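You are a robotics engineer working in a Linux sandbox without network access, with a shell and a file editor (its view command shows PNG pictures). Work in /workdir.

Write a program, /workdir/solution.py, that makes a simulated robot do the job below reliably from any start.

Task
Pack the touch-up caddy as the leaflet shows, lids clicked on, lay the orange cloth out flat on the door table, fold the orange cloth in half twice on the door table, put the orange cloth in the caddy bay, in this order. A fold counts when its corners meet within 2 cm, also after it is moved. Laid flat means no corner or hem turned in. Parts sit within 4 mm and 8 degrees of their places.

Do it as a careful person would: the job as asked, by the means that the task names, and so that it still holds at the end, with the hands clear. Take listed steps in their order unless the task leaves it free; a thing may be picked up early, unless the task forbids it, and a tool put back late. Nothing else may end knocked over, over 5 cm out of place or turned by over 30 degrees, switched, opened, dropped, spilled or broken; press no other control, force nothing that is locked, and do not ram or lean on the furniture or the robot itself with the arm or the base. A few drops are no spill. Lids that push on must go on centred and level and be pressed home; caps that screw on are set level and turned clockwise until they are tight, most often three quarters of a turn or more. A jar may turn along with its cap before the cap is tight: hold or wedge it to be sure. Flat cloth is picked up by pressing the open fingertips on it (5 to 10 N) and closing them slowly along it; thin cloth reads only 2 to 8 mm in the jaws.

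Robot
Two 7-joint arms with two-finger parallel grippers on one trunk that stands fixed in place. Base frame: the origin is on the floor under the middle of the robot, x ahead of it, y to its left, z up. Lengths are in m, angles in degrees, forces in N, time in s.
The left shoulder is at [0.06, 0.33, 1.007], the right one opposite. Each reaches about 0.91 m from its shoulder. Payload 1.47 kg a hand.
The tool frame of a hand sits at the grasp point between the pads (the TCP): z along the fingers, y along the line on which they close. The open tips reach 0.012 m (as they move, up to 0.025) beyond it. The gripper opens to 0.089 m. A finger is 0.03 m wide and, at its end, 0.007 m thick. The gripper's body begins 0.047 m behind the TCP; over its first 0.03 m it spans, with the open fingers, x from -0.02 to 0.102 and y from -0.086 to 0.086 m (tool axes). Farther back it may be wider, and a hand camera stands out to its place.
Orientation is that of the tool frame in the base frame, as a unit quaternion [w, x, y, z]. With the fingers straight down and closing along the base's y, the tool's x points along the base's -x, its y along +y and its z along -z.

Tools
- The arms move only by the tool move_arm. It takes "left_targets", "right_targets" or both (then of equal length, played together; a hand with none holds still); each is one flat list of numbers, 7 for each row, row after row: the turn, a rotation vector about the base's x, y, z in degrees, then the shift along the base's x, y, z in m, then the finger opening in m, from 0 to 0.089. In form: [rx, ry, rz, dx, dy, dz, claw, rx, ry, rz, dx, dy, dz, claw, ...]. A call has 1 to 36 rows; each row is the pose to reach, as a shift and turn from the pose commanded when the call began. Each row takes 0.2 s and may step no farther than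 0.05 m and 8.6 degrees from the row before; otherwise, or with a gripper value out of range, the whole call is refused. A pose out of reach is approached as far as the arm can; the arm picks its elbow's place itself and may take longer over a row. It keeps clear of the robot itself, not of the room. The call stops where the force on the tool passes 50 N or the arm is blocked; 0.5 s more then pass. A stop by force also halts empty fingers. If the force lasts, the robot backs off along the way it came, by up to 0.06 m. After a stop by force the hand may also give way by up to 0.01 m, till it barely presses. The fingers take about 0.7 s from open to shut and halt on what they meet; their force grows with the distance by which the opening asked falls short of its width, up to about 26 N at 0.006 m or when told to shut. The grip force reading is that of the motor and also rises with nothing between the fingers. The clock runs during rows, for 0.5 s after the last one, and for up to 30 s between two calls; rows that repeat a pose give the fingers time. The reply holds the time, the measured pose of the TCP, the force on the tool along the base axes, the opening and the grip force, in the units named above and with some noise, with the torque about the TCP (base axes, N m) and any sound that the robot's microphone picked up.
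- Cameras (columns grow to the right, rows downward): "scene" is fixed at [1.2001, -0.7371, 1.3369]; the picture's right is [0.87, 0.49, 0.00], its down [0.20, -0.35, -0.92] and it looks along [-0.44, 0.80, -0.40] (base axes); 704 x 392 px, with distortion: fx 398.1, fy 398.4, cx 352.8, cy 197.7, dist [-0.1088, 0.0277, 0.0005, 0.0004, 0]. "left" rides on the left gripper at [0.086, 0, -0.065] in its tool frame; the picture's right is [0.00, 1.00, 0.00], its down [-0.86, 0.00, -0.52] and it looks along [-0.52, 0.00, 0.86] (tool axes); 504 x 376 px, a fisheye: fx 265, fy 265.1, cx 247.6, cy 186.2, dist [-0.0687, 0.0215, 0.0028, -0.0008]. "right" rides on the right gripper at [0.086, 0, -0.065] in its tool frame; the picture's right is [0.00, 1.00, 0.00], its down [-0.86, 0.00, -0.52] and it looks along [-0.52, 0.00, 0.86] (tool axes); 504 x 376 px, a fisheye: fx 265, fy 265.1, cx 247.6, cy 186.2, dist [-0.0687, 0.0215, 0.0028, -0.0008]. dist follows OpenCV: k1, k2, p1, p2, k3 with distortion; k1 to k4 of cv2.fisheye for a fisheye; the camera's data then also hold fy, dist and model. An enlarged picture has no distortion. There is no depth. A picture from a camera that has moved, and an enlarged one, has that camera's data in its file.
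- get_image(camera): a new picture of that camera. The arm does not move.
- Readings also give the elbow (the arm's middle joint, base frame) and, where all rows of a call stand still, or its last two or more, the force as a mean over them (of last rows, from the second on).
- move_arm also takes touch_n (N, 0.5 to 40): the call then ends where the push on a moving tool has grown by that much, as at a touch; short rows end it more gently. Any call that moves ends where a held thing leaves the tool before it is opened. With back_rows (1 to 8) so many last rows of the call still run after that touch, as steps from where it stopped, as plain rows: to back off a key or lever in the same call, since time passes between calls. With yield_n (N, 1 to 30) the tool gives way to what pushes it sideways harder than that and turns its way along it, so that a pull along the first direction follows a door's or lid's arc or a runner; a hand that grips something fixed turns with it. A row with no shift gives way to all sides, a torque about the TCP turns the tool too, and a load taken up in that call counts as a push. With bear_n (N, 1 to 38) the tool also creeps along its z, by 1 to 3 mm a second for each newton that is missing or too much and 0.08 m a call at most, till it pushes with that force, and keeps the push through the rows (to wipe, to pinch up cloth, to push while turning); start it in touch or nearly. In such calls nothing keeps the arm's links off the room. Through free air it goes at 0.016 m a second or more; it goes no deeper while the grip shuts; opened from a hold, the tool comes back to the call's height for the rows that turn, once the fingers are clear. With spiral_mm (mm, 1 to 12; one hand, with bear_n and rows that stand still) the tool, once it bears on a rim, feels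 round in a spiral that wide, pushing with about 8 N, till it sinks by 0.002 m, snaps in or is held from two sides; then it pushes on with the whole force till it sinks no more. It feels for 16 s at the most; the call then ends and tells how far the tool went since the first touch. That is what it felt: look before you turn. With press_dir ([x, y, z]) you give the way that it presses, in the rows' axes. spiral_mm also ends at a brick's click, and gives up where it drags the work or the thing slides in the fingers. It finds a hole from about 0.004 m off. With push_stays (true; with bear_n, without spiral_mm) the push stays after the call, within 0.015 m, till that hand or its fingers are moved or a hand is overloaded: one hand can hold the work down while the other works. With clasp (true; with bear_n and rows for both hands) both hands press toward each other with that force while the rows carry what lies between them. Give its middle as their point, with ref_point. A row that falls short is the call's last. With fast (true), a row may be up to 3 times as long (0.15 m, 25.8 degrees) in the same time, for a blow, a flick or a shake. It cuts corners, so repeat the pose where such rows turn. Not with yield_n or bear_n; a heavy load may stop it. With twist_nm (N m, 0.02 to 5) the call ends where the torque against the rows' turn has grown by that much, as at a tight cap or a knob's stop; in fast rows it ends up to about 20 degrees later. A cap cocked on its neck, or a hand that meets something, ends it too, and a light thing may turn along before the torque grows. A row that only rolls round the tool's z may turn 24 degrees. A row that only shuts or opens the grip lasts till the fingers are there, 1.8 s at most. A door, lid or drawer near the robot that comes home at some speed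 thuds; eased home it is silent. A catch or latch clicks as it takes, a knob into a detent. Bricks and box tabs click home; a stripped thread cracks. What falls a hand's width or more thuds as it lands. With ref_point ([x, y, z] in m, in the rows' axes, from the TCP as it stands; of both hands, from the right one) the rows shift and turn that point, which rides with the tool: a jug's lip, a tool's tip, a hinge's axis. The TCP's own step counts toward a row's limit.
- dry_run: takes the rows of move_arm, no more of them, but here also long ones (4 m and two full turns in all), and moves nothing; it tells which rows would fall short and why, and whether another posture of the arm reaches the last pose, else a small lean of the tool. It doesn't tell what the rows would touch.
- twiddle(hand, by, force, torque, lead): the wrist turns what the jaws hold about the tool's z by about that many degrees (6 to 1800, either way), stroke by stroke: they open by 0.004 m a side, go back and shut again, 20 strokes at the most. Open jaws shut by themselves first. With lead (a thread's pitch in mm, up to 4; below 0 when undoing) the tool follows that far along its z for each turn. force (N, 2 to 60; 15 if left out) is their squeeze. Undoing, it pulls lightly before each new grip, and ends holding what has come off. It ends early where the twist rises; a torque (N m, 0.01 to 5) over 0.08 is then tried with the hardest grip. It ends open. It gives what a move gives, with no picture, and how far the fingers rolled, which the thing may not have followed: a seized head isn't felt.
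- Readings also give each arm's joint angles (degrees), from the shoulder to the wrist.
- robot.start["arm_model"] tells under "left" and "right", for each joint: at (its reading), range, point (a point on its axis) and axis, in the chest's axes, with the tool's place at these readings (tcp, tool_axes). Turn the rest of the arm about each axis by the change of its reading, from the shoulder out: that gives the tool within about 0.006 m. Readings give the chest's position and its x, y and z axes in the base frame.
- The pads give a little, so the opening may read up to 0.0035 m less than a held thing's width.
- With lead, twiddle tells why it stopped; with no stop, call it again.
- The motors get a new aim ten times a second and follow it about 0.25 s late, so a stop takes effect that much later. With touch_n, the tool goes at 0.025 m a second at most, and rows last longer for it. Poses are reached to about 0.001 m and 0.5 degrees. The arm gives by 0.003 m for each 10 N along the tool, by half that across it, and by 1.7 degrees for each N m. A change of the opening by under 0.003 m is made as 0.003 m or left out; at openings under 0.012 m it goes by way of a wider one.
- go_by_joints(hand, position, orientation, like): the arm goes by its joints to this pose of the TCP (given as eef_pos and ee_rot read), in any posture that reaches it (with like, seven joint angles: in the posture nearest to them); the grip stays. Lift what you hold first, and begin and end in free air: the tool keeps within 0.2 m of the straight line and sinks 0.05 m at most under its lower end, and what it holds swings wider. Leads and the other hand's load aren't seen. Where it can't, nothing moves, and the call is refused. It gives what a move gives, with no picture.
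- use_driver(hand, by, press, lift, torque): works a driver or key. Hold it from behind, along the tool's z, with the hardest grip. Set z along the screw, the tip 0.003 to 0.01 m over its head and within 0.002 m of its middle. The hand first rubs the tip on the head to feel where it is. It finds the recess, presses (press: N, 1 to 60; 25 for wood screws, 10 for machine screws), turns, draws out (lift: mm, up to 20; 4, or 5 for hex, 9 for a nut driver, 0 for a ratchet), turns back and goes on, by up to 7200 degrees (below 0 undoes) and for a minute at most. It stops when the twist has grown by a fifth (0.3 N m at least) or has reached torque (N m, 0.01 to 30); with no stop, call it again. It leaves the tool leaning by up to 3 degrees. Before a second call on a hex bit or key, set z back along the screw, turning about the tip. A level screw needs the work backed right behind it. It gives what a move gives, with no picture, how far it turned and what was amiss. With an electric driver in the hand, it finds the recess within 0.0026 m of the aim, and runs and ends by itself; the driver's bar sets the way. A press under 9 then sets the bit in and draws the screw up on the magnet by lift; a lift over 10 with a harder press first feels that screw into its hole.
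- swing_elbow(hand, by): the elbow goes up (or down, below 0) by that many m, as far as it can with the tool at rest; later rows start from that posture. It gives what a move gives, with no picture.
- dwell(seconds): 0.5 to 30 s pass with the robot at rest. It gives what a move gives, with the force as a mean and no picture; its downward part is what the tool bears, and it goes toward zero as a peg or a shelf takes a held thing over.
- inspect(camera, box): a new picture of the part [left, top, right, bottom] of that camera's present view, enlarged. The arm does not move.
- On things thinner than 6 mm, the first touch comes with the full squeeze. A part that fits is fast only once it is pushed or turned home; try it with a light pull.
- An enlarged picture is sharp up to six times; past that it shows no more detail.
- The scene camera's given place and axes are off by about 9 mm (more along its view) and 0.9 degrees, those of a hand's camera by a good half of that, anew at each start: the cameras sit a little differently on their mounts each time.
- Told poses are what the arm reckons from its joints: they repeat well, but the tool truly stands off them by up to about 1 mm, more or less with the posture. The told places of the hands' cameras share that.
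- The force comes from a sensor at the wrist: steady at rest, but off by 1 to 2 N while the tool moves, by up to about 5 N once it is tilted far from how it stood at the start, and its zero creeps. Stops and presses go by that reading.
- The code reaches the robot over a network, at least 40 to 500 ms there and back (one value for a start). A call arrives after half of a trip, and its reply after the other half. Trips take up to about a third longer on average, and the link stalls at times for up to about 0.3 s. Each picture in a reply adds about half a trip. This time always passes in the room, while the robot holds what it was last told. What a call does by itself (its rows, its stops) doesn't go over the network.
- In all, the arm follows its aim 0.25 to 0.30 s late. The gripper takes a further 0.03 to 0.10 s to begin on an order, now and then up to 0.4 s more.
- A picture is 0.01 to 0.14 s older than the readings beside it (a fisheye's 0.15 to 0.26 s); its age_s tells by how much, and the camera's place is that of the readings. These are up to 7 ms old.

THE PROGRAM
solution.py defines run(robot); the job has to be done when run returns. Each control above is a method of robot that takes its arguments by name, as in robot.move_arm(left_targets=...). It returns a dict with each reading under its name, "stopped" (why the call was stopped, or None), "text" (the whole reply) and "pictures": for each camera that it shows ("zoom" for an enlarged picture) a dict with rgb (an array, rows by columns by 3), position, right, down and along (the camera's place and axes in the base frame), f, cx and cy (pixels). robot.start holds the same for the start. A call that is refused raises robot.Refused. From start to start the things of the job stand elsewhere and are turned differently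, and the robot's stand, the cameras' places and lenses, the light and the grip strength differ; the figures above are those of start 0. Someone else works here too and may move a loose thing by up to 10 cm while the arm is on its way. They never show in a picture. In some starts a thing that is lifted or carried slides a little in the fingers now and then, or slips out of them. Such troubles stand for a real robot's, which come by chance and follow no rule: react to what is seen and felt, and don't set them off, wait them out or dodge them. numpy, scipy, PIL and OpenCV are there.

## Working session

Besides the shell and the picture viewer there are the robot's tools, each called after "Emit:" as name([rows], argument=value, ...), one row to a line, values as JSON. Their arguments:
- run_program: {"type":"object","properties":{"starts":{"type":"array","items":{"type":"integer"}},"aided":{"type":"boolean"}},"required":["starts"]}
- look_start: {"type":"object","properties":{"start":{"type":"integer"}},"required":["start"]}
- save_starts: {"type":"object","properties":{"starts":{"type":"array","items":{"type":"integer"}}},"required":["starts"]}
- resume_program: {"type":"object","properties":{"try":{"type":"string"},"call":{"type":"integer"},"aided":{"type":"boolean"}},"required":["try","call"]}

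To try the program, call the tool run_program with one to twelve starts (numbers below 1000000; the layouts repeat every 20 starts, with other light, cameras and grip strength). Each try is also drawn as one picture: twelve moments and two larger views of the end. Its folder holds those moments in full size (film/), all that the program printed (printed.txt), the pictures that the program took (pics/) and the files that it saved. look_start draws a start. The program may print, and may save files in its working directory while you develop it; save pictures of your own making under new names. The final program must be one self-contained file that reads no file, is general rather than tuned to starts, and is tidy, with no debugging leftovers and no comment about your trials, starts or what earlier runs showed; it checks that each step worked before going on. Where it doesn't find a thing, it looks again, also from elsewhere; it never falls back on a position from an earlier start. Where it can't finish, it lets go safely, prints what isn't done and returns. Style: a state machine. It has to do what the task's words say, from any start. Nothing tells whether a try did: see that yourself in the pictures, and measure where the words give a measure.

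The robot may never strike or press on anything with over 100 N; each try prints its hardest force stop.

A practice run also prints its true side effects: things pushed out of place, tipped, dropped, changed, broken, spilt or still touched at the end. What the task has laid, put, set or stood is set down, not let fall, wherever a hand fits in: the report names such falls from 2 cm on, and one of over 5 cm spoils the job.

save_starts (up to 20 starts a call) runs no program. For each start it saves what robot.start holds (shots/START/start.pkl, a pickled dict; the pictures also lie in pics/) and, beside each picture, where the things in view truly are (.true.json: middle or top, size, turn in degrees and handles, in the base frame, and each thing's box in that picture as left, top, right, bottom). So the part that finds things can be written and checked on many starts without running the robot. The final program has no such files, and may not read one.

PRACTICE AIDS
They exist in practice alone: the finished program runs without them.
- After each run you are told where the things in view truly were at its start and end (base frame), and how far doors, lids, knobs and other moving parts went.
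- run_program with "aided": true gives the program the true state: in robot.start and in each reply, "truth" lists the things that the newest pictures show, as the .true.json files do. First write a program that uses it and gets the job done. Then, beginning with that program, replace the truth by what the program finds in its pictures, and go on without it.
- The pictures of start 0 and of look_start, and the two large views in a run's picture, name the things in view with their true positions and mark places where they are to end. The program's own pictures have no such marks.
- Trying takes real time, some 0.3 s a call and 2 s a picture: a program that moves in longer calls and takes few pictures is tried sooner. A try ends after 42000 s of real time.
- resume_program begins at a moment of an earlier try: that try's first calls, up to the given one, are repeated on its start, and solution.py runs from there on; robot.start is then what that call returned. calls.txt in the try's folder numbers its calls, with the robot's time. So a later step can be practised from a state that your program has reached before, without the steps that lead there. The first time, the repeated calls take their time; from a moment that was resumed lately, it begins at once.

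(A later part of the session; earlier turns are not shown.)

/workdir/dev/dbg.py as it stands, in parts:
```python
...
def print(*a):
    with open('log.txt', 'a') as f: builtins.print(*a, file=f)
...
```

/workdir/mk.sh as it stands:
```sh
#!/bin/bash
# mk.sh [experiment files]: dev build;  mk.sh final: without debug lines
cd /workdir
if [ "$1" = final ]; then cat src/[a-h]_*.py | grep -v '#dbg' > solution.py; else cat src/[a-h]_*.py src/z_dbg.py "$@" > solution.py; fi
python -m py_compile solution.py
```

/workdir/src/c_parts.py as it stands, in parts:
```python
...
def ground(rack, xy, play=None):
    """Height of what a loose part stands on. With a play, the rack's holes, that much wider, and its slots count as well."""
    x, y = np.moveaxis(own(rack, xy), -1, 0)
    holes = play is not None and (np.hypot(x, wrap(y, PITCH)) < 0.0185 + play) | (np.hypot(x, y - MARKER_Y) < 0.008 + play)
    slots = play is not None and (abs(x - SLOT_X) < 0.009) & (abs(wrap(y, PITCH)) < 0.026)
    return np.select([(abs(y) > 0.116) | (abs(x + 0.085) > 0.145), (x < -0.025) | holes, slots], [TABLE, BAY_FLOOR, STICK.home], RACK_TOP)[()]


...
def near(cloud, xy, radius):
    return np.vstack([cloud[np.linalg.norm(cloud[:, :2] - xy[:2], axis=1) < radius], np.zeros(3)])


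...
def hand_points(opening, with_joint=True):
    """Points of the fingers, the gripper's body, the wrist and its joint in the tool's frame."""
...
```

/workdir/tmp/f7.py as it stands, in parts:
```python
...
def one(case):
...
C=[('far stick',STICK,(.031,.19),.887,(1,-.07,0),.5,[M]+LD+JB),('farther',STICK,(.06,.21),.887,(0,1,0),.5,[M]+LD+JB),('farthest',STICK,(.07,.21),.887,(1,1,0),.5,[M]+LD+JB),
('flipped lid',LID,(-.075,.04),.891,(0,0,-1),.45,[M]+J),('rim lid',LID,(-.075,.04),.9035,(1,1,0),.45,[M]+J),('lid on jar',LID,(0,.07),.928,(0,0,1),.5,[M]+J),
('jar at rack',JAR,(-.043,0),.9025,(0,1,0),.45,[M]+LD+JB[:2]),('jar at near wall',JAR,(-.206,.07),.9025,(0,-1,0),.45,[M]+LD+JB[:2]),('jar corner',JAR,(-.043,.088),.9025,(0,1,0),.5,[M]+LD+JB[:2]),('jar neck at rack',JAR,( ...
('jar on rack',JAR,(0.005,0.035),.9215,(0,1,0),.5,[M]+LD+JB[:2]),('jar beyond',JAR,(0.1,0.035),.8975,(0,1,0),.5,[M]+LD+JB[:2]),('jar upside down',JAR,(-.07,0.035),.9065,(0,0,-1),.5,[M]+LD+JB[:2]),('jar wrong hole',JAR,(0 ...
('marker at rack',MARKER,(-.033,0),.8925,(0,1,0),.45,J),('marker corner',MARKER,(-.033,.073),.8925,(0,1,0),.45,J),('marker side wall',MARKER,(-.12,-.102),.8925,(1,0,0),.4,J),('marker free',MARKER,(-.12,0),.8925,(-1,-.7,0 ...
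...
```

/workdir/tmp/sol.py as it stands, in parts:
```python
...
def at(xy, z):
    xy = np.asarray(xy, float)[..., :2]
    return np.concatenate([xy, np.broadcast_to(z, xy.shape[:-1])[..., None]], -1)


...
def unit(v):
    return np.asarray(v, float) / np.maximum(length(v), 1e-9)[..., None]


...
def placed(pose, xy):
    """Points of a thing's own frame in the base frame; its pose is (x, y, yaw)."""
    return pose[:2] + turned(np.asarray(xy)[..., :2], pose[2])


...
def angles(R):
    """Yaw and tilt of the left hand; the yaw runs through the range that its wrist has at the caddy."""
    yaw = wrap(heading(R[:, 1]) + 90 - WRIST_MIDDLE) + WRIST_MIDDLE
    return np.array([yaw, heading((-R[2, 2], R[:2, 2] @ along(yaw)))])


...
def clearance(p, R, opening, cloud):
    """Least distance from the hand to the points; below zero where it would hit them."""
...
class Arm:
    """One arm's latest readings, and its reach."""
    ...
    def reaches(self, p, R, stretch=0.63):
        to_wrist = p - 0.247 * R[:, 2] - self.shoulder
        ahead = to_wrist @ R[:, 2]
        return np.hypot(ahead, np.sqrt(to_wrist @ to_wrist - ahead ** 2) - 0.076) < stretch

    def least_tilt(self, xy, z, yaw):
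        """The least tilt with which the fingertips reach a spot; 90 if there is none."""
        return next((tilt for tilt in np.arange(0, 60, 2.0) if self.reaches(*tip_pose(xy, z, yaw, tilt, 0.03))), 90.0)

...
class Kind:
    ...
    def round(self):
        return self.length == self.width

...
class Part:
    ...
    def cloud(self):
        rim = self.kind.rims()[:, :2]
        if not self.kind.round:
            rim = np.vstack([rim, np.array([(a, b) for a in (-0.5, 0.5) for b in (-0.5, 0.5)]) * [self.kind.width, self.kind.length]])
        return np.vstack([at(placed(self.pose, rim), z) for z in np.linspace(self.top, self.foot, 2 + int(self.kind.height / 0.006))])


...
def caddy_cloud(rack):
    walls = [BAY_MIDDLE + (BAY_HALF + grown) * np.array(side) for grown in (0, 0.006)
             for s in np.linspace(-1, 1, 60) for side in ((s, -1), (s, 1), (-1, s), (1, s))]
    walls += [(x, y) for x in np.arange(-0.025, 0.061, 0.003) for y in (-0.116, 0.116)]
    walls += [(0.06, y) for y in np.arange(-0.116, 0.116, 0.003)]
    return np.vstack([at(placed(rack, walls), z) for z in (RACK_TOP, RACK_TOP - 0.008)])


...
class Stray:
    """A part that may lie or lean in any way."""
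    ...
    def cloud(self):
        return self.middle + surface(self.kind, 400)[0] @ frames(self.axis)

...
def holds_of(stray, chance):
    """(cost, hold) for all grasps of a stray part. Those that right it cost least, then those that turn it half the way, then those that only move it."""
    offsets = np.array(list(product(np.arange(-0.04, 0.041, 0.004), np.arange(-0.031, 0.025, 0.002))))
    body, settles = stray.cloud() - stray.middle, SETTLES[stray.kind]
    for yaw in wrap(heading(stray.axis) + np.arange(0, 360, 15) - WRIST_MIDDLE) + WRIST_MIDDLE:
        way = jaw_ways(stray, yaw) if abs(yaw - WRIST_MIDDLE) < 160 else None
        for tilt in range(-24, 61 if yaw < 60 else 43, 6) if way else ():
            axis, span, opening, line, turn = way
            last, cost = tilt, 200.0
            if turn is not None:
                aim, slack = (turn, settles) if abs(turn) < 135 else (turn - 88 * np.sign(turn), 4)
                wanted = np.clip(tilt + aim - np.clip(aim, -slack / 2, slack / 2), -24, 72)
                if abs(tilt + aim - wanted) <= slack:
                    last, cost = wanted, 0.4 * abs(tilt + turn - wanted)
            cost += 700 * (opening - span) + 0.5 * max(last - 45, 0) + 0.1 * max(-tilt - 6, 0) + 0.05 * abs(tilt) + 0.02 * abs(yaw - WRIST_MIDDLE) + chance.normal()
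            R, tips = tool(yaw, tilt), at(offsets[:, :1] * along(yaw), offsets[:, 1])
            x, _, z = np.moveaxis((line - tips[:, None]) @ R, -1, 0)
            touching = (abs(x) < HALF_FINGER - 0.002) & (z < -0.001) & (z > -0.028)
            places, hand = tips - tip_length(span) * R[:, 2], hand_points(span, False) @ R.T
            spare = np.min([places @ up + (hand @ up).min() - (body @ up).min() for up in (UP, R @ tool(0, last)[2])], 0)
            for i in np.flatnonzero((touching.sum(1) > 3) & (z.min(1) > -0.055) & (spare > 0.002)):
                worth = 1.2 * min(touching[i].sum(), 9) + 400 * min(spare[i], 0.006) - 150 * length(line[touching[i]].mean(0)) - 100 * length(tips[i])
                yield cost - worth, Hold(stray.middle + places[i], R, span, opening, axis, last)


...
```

```bash
cd /workdir; sed -i 's/(touching.sum(1) > 3)/(touching.sum(1) > (1 if stray.kind is LID else 3))/' src/c_strays.py; ./mk.sh; cp solution.py tmp/sol.py; cd tmp; cat > f8.py <<'E'
from f7 import *
print(one(C[3]))
for case in C[:3]:
    name,kind,xy,z,axis,yc,others=case; rack=np.array([.655,yc+.18,0.]); arm=Arm('left')
    b=Stray(kind,'x',at(placed(rack,xy),z),unit(np.array(axis,float)),0); cloud=np.vstack([caddy_cloud(rack)]+[Part(k,'x',at(placed(rack,p),0),f).cloud() for k,p,f in others])
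    H=[h for c,h in holds_of(b,np.random.default_rng(0))]; print(name,b.middle,len(H),sorted({tuple(angles(h.R).round().astype(int).tolist()) for h in H if arm.reaches(h.p,h.R)}), max([clearance(h.p,h.R,h.opening,cloud) for h in H if arm.reaches(h.p,h.R)],default=None), max(angles(h.R)[1] for h in H), [(y,arm.least_tilt(b.middle,.882,y)) for y in (11,26,41,56)])
E
python f8.py
```

```text
flipped lid | hold [75.  0.]->0 open 49 tip [ 0.  0. -3.] 0.2s | spot [-85.  35.] yaw 75 rise -90 maxh 12 reach 0
far stick [0.686 0.87  0.887] 5199 [(-4, 48), (-4, 54), (-4, 60), (11, 36), (11, 42), (11, 48), (11, 54), (11, 60), (26, 30), (26, 36), (26, 42), (26, 48), (26, 54), (26, 60)] 0.019543752044673263 59.99999999999999 [(11, np.float64(36.0)), (26, np.float64(32.0)), (41, np.float64(32.0)), (56, np.float64(32.0))]
farther [0.715 0.89  0.887] 5703 [(60, 42)] 0.02200037903020128 59.99999999999999 [(11, np.float64(50.0)), (26, np.float64(44.0)), (41, np.float64(42.0)), (56, np.float64(44.0))]
farthest [0.725 0.89  0.887] 4191 [(15, 48), (15, 54), (15, 60), (30, 42), (30, 48), (30, 54), (30, 60), (45, 42), (45, 48), (45, 54), (45, 60)] 0.020511802911871407 59.99999999999999 [(11, np.float64(54.0)), (26, np.float64(46.0)), (41, np.float64(44.0)), (56, np.float64(46.0))]
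```

```bash
cd /workdir/tmp; cat > f8.py <<'E'
from f7 import *
for case in C[:1]+C[3:4]:
    name,kind,xy,z,axis,yc,others=case; rack=np.array([.655,yc+.18,0.]); arm=Arm('left')
    b=Stray(kind,'x',at(placed(rack,xy),z),unit(np.array(axis,float)),0); cloud=np.vstack([caddy_cloud(rack)]+[Part(k,'x',at(placed(rack,p),0),f).cloud() for k,p,f in others])
    H=sorted(holds_of(b,np.random.default_rng(0)),key=lambda c:c[0]); n=0
    for c,h in H[::7]:
        if arm.reaches(h.p,h.R) and n<6:
            hand=h.p+hand_points(h.span)@h.R.T; n+=1; k=(hand[:,2]-ground(rack,hand)).argmin()
            print(round(c),angles(h.R).round(),h.last_tilt,round(clearance(h.p,h.R,h.opening,cloud),4),round(clearance(h.p,h.R,h.opening,near(cloud,b.middle,.35)),4),(hand[:,2]-ground(rack,hand))[k].round(4),hand_points(h.span)[k])
E
python f8.py
```

```text
9 [-4. 54.] 54.0 0.0062 0.0062 0.0027 [-0.014 -0.007  0.025]
11 [11. 42.] 42.0 0.0176 0.0176 0.0026 [-0.014 -0.007  0.025]
11 [-4. 54.] 54.0 0.0082 0.0082 0.0047 [-0.014 -0.007  0.025]
11 [11. 36.] 36.0 0.0184 0.0184 0.0018 [-0.014 -0.007  0.025]
12 [11. 42.] 42.0 0.0166 0.0166 0.0026 [-0.014 -0.007  0.025]
12 [11. 42.] 42.0 0.0187 0.0187 0.0046 [-0.014 -0.007  0.025]
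203 [75.  0.] 0 0.0074 0.0074 0.003 [-0.014 -0.018  0.024]
203 [90.  0.] 0 0.008 0.008 0.003 [-0.014 -0.018  0.024]
203 [45. 12.] 12 0.0078 0.0078 0.0021 [-0.014 -0.018  0.024]
204 [90.  0.] 0 0.0069 0.0069 0.003 [-0.014 -0.018  0.024]
204 [-15.   6.] 6 0.0132 0.0132 0.0035 [-0.014 -0.018  0.024]
204 [75.  0.] 0 0.0084 0.0084 0.005 [-0.014 -0.018  0.024]
```

```bash
cd /workdir; sed -i 's/(turn - 88 \* np.sign(turn), 4)/(turn - 90 * np.sign(turn), 8)/' src/c_strays.py; ./mk.sh; cp solution.py tmp/sol.py; cd tmp;  python f7.py | sed 's/  */ /g' | head -5; grep -n "def plan_hold" -A12 sol.py
```

```text
far stick NO HOLD 0.2s nudge None
farther NO HOLD 0.3s nudge None
farthest NO HOLD 0.2s nudge None
flipped lid | hold [75. 0.]->0 open 49 tip [ 0. 0. -3.] 0.2s | spot [-85. 35.] yaw 75 rise -90 maxh 12 reach 0
rim lid | hold [ 15. -12.]->66 open 55 tip [ 4. 1. -3.] 0.2s | spot [-65. 15.] yaw 0 rise 77 maxh 36 reach 0
857:def plan_hold(arm, stray, rack, cloud, chance):
858-    """The best grasp of a stray part for which the hand has room, or None."""
859-    inside = (cloud - stray.middle) @ frames(stray.axis).T
860-    cloud = near(cloud[(length(inside[:, :2]) > stray.kind.width / 2 + 0.002) | (abs(inside[:, 2]) > PROFILES[stray.kind][-1][1] / 2 + 0.002)], stray.middle, 0.35)
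861-    for _, hold in sorted(holds_of(stray, chance), key=lambda choice: choice[0]):
862-        if arm.reaches(hold.p, hold.R) and clearance(hold.p, hold.R, hold.opening, cloud) > 0.0015:
863-            hand = hold.p + hand_points(hold.span) @ hold.R.T
864-            if (hand[:, 2] > ground(rack, hand) + 0.001).all():
865-                return hold
866-    return None
867-
868-
869-# ---------------------------------------------------------------- the leaflet's stand
```

```bash
cd /workdir && ls && wc -l src/*.py && cat mk.sh
```

```text
__pycache__
dev
mk.sh
pics
runs
shots
solution.py
src
src_023
src_028
src_030
src_031
start0
tmp
   218 src/a_motion.py
   150 src/b_vis.py
   278 src/c_parts.py
   220 src/c_strays.py
    48 src/d_stand.py
   174 src/e_cloth.py
   363 src/f_pack.py
   488 src/g_fold.py
    55 src/h_job.py
    60 src/z_dbg.py
  2054 total
#!/bin/bash
# mk.sh [experiment files]: dev build;  mk.sh final: without debug lines
cd /workdir
if [ "$1" = final ]; then cat src/[a-h]_*.py | grep -v '#dbg' > solution.py; else cat src/[a-h]_*.py src/z_dbg.py "$@" > solution.py; fi
python -m py_compile solution.py
```

```bash
cd /workdir && cat src/f_pack.py
```

```text
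# ---------------------------------------------------------------- the job, as states that each return the next one

@dataclass(eq=False)
class Seat:
    kind: Kind
    colour: str
    spot: np.ndarray   # in the rack's frame
    tries: int = 0
    filled: bool = False


class Packing:
    """The states that find the caddy and pack it."""

    PECKS = np.vstack([np.zeros((1, 2)), 0.0011 * along(np.arange(0, 360, 60)), 0.002 * along(np.arange(15, 360, 36))])

    def __init__(self, job):
        self.job, self.rig, self.eye, self.arm = job, job.rig, job.eye, job.rig.left
        self.seats, self.loose, self.strays = [], [], []
        self.doubtful, self.overview = [], None    # parts that are not where they were; the view that showed it
        self.seat = self.way = None                # the seat being filled, and how
        self.span = self.opening = self.load = self.held = None   # of the part in the hand
        self.refused = []                          # where lids that did not go on were set down
        self.facing = UP                           # the top of the stray part that was set down last
        self.vain_looks = self.rescues = 0
        self.chance = np.random.default_rng(0)

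    def goal(self, seat):
        return np.array([*placed(self.job.rack, seat.spot), self.job.rack[2]])

    def middle(self, seat):
        """Where the middle of a part is that has fallen into the seat."""
        return at(self.goal(seat), seat.kind.home + seat.kind.height / 2 + 0.002 * (seat.kind is LID))

    def free_seats(self, kind, colour):
        return [seat for seat in self.seats if seat.kind is kind and seat.colour == colour and not seat.filled]

    def known(self):
        return [Part(s.kind, s.colour, self.goal(s), s.kind.home) for s in self.seats if s.filled] + self.loose + self.strays

    def obstacles(self, but=None):
        return np.vstack([caddy_cloud(self.job.rack)] + [part.cloud() for part in self.known() if part is not but])

    def travel(self, p, R, claw, *then, **options):
        """Rises over the parts and goes to a pose, turning the way round that the wrist can."""
        high = at(self.arm.p, max(self.arm.p[2], 1.0))
        halfway = tool(*(angles(self.arm.R) + angles(R)) / 2)
        return self.rig.go(self.arm, (high, None), ((high + p) / 2, halfway), (p, R, claw), *then, **options)

    # ---- looking

    def look_down(self, xy, half, z, yaw=10.0):
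        """A close view from straight above a spot."""
        self.travel(*self.eye.pose(at(xy, 1.11), yaw, 28), 0.07, still=1)
        return self.eye.look(xy, half, z)

    def refit_rack(self, view, reaches):
        rack, _, agreeing = fit_rims([view.picture], self.eye.mount, RACK_RIMS, self.job.rack, RACK_TOP, reaches)
        dbg('   rack', (rack - self.job.rack) * [1e3, 1e3, 1], round(agreeing, 2))  #dbg
        if agreeing > 0.4:
            self.job.rack = rack
        return agreeing > 0.4

    def find_caddy(self):
        for y in (0.6, 0.35, 0.75, 0.1):
            self.rig.go(self.arm, self.eye.pose([0.55, y, 1.33], 0, 28), still=1)
            view = self.eye.look((0.62, y), (0.2, 0.3))
            self.job.rack = spot_rack(view, (0.62, y), (0.22, 0.35))
            if self.job.rack is not None and self.calibrate(view):
                return self.survey_parts
        raise Trouble('the caddy was not found')

    def calibrate(self, far_view):
        """Finds the camera's mount and the rack's pose from views at several turns, and lists the seats."""
        pictures = [far_view.picture]
        for y, yaw in ((0.06, 0), (0.0, 75), (0.0, -40), (-0.06, 0)):
            self.rig.go(self.arm, self.eye.pose(at(placed(self.job.rack, (0.02, y)), 1.11), self.job.rack[2] + yaw, 25), still=2)
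            pictures.append(self.eye.look(placed(self.job.rack, (0.018, 0)), (0.05, 0.12), RACK_TOP).picture)
        rack, mount, agreeing = fit_rims(pictures, np.zeros(6), RACK_RIMS, self.job.rack, RACK_TOP, (0.008, 0.005, 0.003, 0.0015, 0.001), True)
        dbg('rack', rack, mount, agreeing)  #dbg
        if agreeing < 0.7:
            return False
        self.job.rack, self.eye.mount = rack, mount
        view = View(far_view.picture, mount)
        self.job.wood = wood_tint(view, rack)
        columns = list(zip(read_strips(view, self.job.wood, rack), COLUMNS))
        self.seats = ([Seat(STICK, paint, np.array([SLOT_X, y])) for paint, y in columns] + [Seat(JAR, paint, np.array([0, y])) for paint, y in columns]
                      + [Seat(LID, 'black', np.array([0, y])) for y in COLUMNS] + [Seat(MARKER, 'walnut', np.array([0, MARKER_Y]))])
        return True

    def survey_parts(self):
        """Lists the loose parts in and around the caddy; each look that misses a part is made from another side."""
        job, first = self.job, self.overview is None
        middle = placed(job.rack, ((-0.09, 0), (-0.09, 0.14), (-0.09, -0.14), (0.08, 0))[self.vain_looks % 4])
        self.travel(*self.eye.pose(at(middle - (0.02, 0), 1.29), 0, 25), WIDE, still=1)
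        self.rig.raise_elbow(self.arm)
        view = self.eye.look(middle, 0.22)
        rough = spot_rack(view, middle, 0.3) if not self.refit_rack(view, (0.003, 0.0015)) else None
        if rough is not None:
            job.rack = rough
            self.refit_rack(view, (0.004, 0.002))
        self.loose = [part for part in self.loose if spot_part(view, job.wood, part.kind, part.colour, part.pose, 0.005, part.top) is not None]
        self.overview, self.seat, self.strays, self.doubtful = (view, middle), None, [], []
        marks = [Part(STICK, '', at(placed(job.rack, (STRIP_X, y)), job.rack[2]), RACK_TOP - STICK.height) for y in COLUMNS]
        marks += [Part(MARKER, '', at(placed(job.rack, (0, MARKER_Y)), 0), RACK_TOP - MARKER.height)] + self.known()
        lacking = Counter((s.kind, s.colour) for s in self.seats if not s.filled) - Counter((part.kind, part.colour) for part in self.loose)
        for kind, colour in sorted(lacking.elements(), key=lambda sort: -sort[0].width):
            z = BAY_FLOOR + kind.height
            pose = spot_part(view, job.wood, kind, colour, middle, 0.22, z, marks)
            if pose is not None:
                foot = ground(job.rack, pose)
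                pose[:2] = view.points(view.pixels(at(pose, z)), foot + kind.height)
                marks.append(Part(kind, colour, pose, foot))
            if first and pose is not None:
                self.loose.append(marks[-1])
            else:
                self.doubtful.append((kind, colour, pose))
        dbg('loose', [(p.kind.name[0], p.colour[:2], np.round(p.pose[:2], 3).tolist()) for p in self.loose] if first else len(self.loose), 'doubt', [(k.name, c, p) for k, c, p in self.doubtful])  #dbg
        return self.examine if self.doubtful else self.check_rack

    def sight(self, views, kind, colour, centre, half):
        axis = UP if kind.round else at(along(self.job.rack[2] + 90), 0)
        homes = [np.r_[self.middle(seat), axis] for seat in self.free_seats(kind, colour)]
        return Sighting(views, self.job.wood, self.job.rack, self.known()).find(kind, colour, centre, half, homes)

    def sight_closely(self, kind, colour, xy):
        views = []
        for aside in ((-0.02, -0.08), (-0.08, 0), (-0.02, 0.08)):
            self.travel(*self.eye.pose(at(xy[:2] + aside, 1.13), 10, 28), WIDE, still=1)
            views.append(self.eye.look(xy, 0.07, RACK_TOP))
        dbg_views(self, views, kind, colour, xy)  #dbg
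        return self.sight(views, kind, colour, xy, 0.03)

    def examine(self):
        """Looks from three sides at a part that has moved or fallen: it may stand as it should, sit in its seat, or have strayed."""
        kind, colour, guess = self.doubtful.pop(0)
        view, middle = self.overview
        far = self.sight([view], kind, colour, middle, 0.22)
        spots = [xy for xy in (guess, far and far.middle) if xy is not None] + [self.goal(seat) for seat in self.free_seats(kind, colour)]
        stray = next(filter(None, (self.sight_closely(kind, colour, xy) for xy in spots)), None)
        if stray:
            part = stray.as_part()
            seat = min(self.free_seats(kind, colour), key=lambda seat: length(self.middle(seat) - stray.middle))
            if stray.slant < 7 and length(self.middle(seat) - stray.middle) < 0.003:
                self.seat = seat
            elif stray.slant < 0.5 and abs(part.foot - ground(self.job.rack, part.pose)) < 0.001:
                self.loose.append(part)
            else:
                stray.axis = -stray.axis if kind is LID and stray.slant > 70 and stray.axis @ self.facing < 0 else stray.axis
                self.strays.append(stray)
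            dbg('   EXAMINED', kind.name, colour, stray.middle, stray.axis, 'seat' if self.seat else 'stray' if stray in self.strays else 'loose', true_near(self.eye.truth, stray.middle))  #dbg
        if self.doubtful:
            return self.examine
        return self.press_lid if self.seat and self.seat.kind is LID else self.check_rack

    def check_rack(self):
        """Measures the rack from close by, and sees whether the part just let go sits in its seat."""
        seat = self.seat
        view = self.look_down(self.goal(seat) if seat else placed(self.job.rack, (0.02, 0)), (0.07, 0.19), RACK_TOP)
        steady = self.refit_rack(view, (0.002, 0.001))
        if seat:
            top = seat.kind.home + seat.kind.height
            view = self.eye.look(self.goal(seat), 0.045, top)
            pose = spot_part(view, self.job.wood, seat.kind, seat.colour, self.goal(seat), 0.006, top)
            if pose is not None:
                pose = measure_part(view, self.eye.mount, Part(seat.kind, seat.colour, pose, seat.kind.home))
                dbg('   seated', (own(self.job.rack, pose) - seat.spot) * 1e3, wrap(pose[2] - self.job.rack[2], 180))  #dbg
                straight = seat.kind.round or abs(wrap(pose[2] - self.job.rack[2], 180)) < 4
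                seat.filled = straight and length(own(self.job.rack, pose) - seat.spot) < 0.004
            if not (seat.filled and steady):
                return self.survey_parts
        return self.choose_part

    # ---- taking

    def choose_part(self):
        """Sees to stray parts first. Of the leaflet's present step, it takes the part that is easiest to get at."""
        waiting = [s for s in self.seats if not s.filled]
        if not waiting:
            return self.job.standing.note_place
        step = [s for s in waiting if s.kind is waiting[0].kind and s.tries < 9]
        if not step or self.rescues > 20:
            raise Trouble(f'the {waiting[0].colour} {waiting[0].kind.name} could not be packed')
        for stray in self.strays:
            hold = plan_hold(self.arm, stray, self.job.rack, self.obstacles(stray), self.chance)
            if hold:
                return self.take_stray(stray, hold)
            if self.nudge(stray.as_part(), stray.as_part().pose, self.obstacles(stray)):
                return self.survey_parts
        choices = [(plan_transfer(self.arm, part, self.goal(seat), self.obstacles(part)), seat)
                   for seat in step for part in self.loose if part.kind is seat.kind and part.colour == seat.colour]
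        if not choices:
            self.vain_looks += 1
            step[0].tries += 1
            return self.survey_parts
        self.way, self.seat = max(choices, key=lambda choice: choice[0].merit - 0.02 * length(choice[0].part.pose[:2] - self.goal(choice[1])[:2]))
        self.seat.tries += 1
        self.vain_looks = 0
        return self.take_part

    def grasp(self, p, R, span, opening, body, slack):
        """Comes down around the points of a part and shuts the fingers. Lets go again unless they hold something of its width."""
        rig, arm = self.rig, self.arm
        over = p + (body[:, 2].max() - (p + hand_points(opening) @ R.T)[:, 2].min() + 0.008) * UP
        blocked = self.travel(at(p, max(over[2], 1.0)), R, opening, (over, R))
        blocked = blocked or rig.go(arm, (p, R), step=0.005, touch_n=4) or arm.p[2] > p[2] + 0.002
        if not blocked:
            rig.go(arm, (None, None, span - 0.008))
        dbg('   held', blocked, arm.width, (arm.p - p) * 1e3, arm.force)  #dbg
        self.span, self.opening, self.load = arm.width, opening, (body - arm.p) @ arm.R
        if blocked or abs(arm.width - span) > slack:
            self.release()
            return False
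        return True

    def release(self):
        self.rig.go(self.arm, (None, None, self.opening), (None, None), (self.arm.p + 0.03 * UP, None))

    def take_part(self):
        arm, part = self.arm, self.way.part
        dbg('==', part.kind.name, part.colour, self.rig.reply['time_s'])  #dbg
        self.loose.remove(part)
        view = self.look_down(part.pose, 0.05, part.top, self.way.take_yaw)
        pose = spot_part(view, self.job.wood, part.kind, part.colour, part.pose, 0.008, part.top)
        if pose is None:
            dbg('   GONE')  #dbg
            return self.survey_parts
        part.pose = pose
        part.pose = measure_part(view, self.eye.mount, part)
        self.way = way = plan_transfer(arm, part, self.goal(self.seat), self.obstacles())
        dbg('   at', part.pose, 'room %.4f' % way.room, way.turn, way.tilt, round(way.shift, 3), round(way.take_yaw), true_near(self.eye.truth, part.pose))  #dbg
        if way.room < 0.001:
            if self.nudge(part, self.goal(self.seat), self.obstacles()):
                return self.survey_parts
            return self.move_part(part, UP if part.kind.round else at(along(part.pose[2] + 90), 0))
        if not self.grasp(*way.hand(part.pose, part.foot, way.take_yaw), way.span, way.opening, part.cloud(), 0.002):
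            return self.survey_parts
        self.held = (at(part.pose, part.foot) - arm.p) @ arm.R * (1, 0, 1), arm.R
        return self.seat_part

    def nudge(self, part, goal, cloud):
        """Slides a part that the fingers cannot get around into the open. False if there is no way."""
        rig, arm = self.rig, self.arm
        nudge = plan_nudge(arm, part, goal, cloud)
        if nudge:
            (p, R), shift = nudge
            self.rescues += 1
            self.travel(at(p, 1.0), R, 0, (p + 0.012 * UP, R))
            rig.go(arm, (p - 0.004 * UP, R), step=0.004, touch_n=2)
            dbg('   nudge', shift, (arm.p - p) * 1e3, arm.force)  #dbg
            rig.go(arm, (arm.p + shift, None), step=0.005, bear_n=2.5, press_dir=[0, 0, -1])
            rig.go(arm, (arm.p + 0.03 * UP, None))
        return bool(nudge)

    def move_part(self, part, axis):
        """Deals with a part that cannot go straight into its seat as with a stray one that has this axis."""
        stray = Stray(part.kind, part.colour, at(part.pose, part.foot + part.kind.height / 2), axis, 0.0)
        hold = plan_hold(self.arm, stray, self.job.rack, self.obstacles(), self.chance)
        return self.take_stray(stray, hold) if hold else self.survey_parts

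    def take_stray(self, stray, hold):
        """Takes a stray part, rights it as far as the wrist allows, and sets it down in the open."""
        dbg('== STRAY', stray.kind.name, stray.colour, self.rig.reply['time_s'], angles(hold.R), hold.span, hold.opening, hold.last_tilt)  #dbg
        self.rescues += 1
        self.strays, stray.axis = [other for other in self.strays if other is not stray], hold.axis
        if self.grasp(hold.p, hold.R, hold.span, hold.opening, stray.cloud(), 0.005):
            self.opening = hold.span + 0.012
            if stray.kind is STICK and 20 < stray.slant < 70:   # its lower end may be under the rim of a hole
                self.rig.go(self.arm, (self.arm.p + at(0.01 * along(heading(hold.axis)), 0.01), None), step=0.005)
            self.set_down(hold.last_tilt)
            self.facing = self.arm.R @ hold.R.T @ hold.axis
        return self.survey_parts

    # ---- carrying and seating

    def holds(self):
        return abs(self.arm.width - self.span) < 0.002

    def holding(self, xy, z, yaw):
        """Hand pose that has the held part's foot there."""
        foot, taken = self.held
        R = Rot.from_euler('z', yaw - 90 - heading(taken[:, 1]), degrees=True).as_matrix() @ taken
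        return at(xy, z) - R @ foot, R

    def foot(self):
        return self.arm.p + self.arm.R @ self.held[0]

    def carry(self, relief, end, gate, margin):
        """Takes the held part to just over a pose, no higher than the things on the way ask for. False if it was lost or stopped."""
        arm = self.arm
        route = plan_carry(relief, np.vstack([self.load, hand_points(self.span)]), (arm.p, arm.R), end, gate, margin)
        route = dbg_carry(self, route)  #dbg
        stopped = self.rig.go(arm, *route, step=0.025)
        if stopped: dbg('   CARRY', stopped[:60], self.arm.width)  #dbg
        return not stopped and self.holds()

    def set_down(self, tilt):
        """Lowers the held part on to open ground, with the hand at that tilt, and lets go."""
        rig, arm, relief = self.rig, self.arm, Relief(self.job.rack, self.obstacles())
        end = plan_set_down(arm, relief, self.job.rack, self.load, self.opening, tilt)
        if end and self.holds():
            self.carry(relief, end, (arm.p[:2] + end[0][:2]) / 2, 0.012)
        if self.holds():
            rig.go(arm, (arm.p + (TABLE - 0.012 - (arm.p + self.load @ arm.R.T)[:, 2].min()) * UP, None), step=0.004, touch_n=3)
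        dbg('   set down', end and (end[0], angles(end[1]), (arm.p - end[0]) * 1e3), self.holds())  #dbg
        self.release()

    def seat_part(self):
        """Lowers the part into its seat; where it lands on the rim, it is lifted and tried a little aside."""
        rig, arm, rack, kind, goal = self.rig, self.arm, self.job.rack, self.seat.kind, self.goal(self.seat)
        end = self.holding(goal, kind.mouth + 0.002, self.way.leave_yaw)
        gate = end[0][:2] + placed(rack, (-0.065, self.seat.spot[1])) - goal[:2]
        if not self.carry(Relief(rack, self.obstacles()), end, gate, 0.008):
            return self.put_down
        bottom = kind.mouth - 0.004 if kind is STICK else kind.home
        rig.go(arm, end, step=0.005, touch_n=3)
        for count, peck in enumerate(self.PECKS):
            aim = goal[:2] + turned(peck, goal[2])
            aside = at(aim - self.foot()[:2], 0)
            if count:
                rig.go(arm, (arm.p + 0.003 * UP, None))
            rig.go(arm, (arm.p + aside, None), (arm.p + aside + (bottom - self.foot()[2]) * UP, None), step=0.004, touch_n=3)
            if count in (0, 16) or self.foot()[2] < kind.entered: dbg('   peck', count, (self.foot() - at(goal, kind.mouth)) * 1e3, arm.width, str(heard(rig))[:40])  #dbg
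            if not self.holds():
                break
            if self.foot()[2] < kind.entered:
                self.release()
                return self.press_lid if kind is LID else self.check_rack
        return self.put_down

    def put_down(self):
        """Sets a part that would not go in down, so that it can be taken afresh. A lid that fails twice is upside down and is turned over."""
        part, held = self.way.part, self.holds()
        dbg('   PUT DOWN', self.arm.width)  #dbg
        self.set_down(self.way.tilt)
        if held and part.kind is LID:
            twice = any(length(part.pose[:2] - xy) < 0.01 for xy in self.refused)
            xy = (self.arm.p + self.arm.R @ self.load.mean(0))[:2]
            if twice:
                return self.move_part(Part(LID, part.colour, at(xy, 0), ground(self.job.rack, xy)), -UP)
            self.refused.append(xy)
        return self.survey_parts

    def press_lid(self):
        """Presses on the lid's middle with the fingertips, harder and harder, until it snaps home. A lid that does not is taken off again."""
        rig, arm, goal, top = self.rig, self.arm, self.goal(self.seat), LID.home + LID.height
        yaw = angles(arm.R)[0]
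        tilt = arm.least_tilt(goal[:2] + HALF_FINGER * along(yaw), top - 0.04, yaw)
        p, R = tip_pose(goal[:2] + min(0.004 * tilt, HALF_FINGER) * along(yaw), top, yaw, tilt, 0.008)
        for force in (24, 38, None):
            rig.go(arm, (p + 0.014 * UP, R, 0.008), (p + 0.007 * UP, R), still=1)
            if force:
                rig.go(arm, (None, None), still=force // 3, bear_n=force, press_dir=[0, 0, -1])
            else:
                rig.go(arm, (p - 0.036 * UP, None), step=0.003, still=1)
            dbg('   thumb', force, tilt, (arm.p - p) * 1e3, arm.force, heard(rig))  #dbg
            home = 'snap' in rig.reply['text'] or 'click' in rig.reply['text']
            rig.go(arm, (arm.p + 0.055 * UP, None), step=0.015)
            if home:
                return self.check_rack
        return self.move_part(Part(LID, self.seat.colour, goal, LID.home + 0.002), UP)
```

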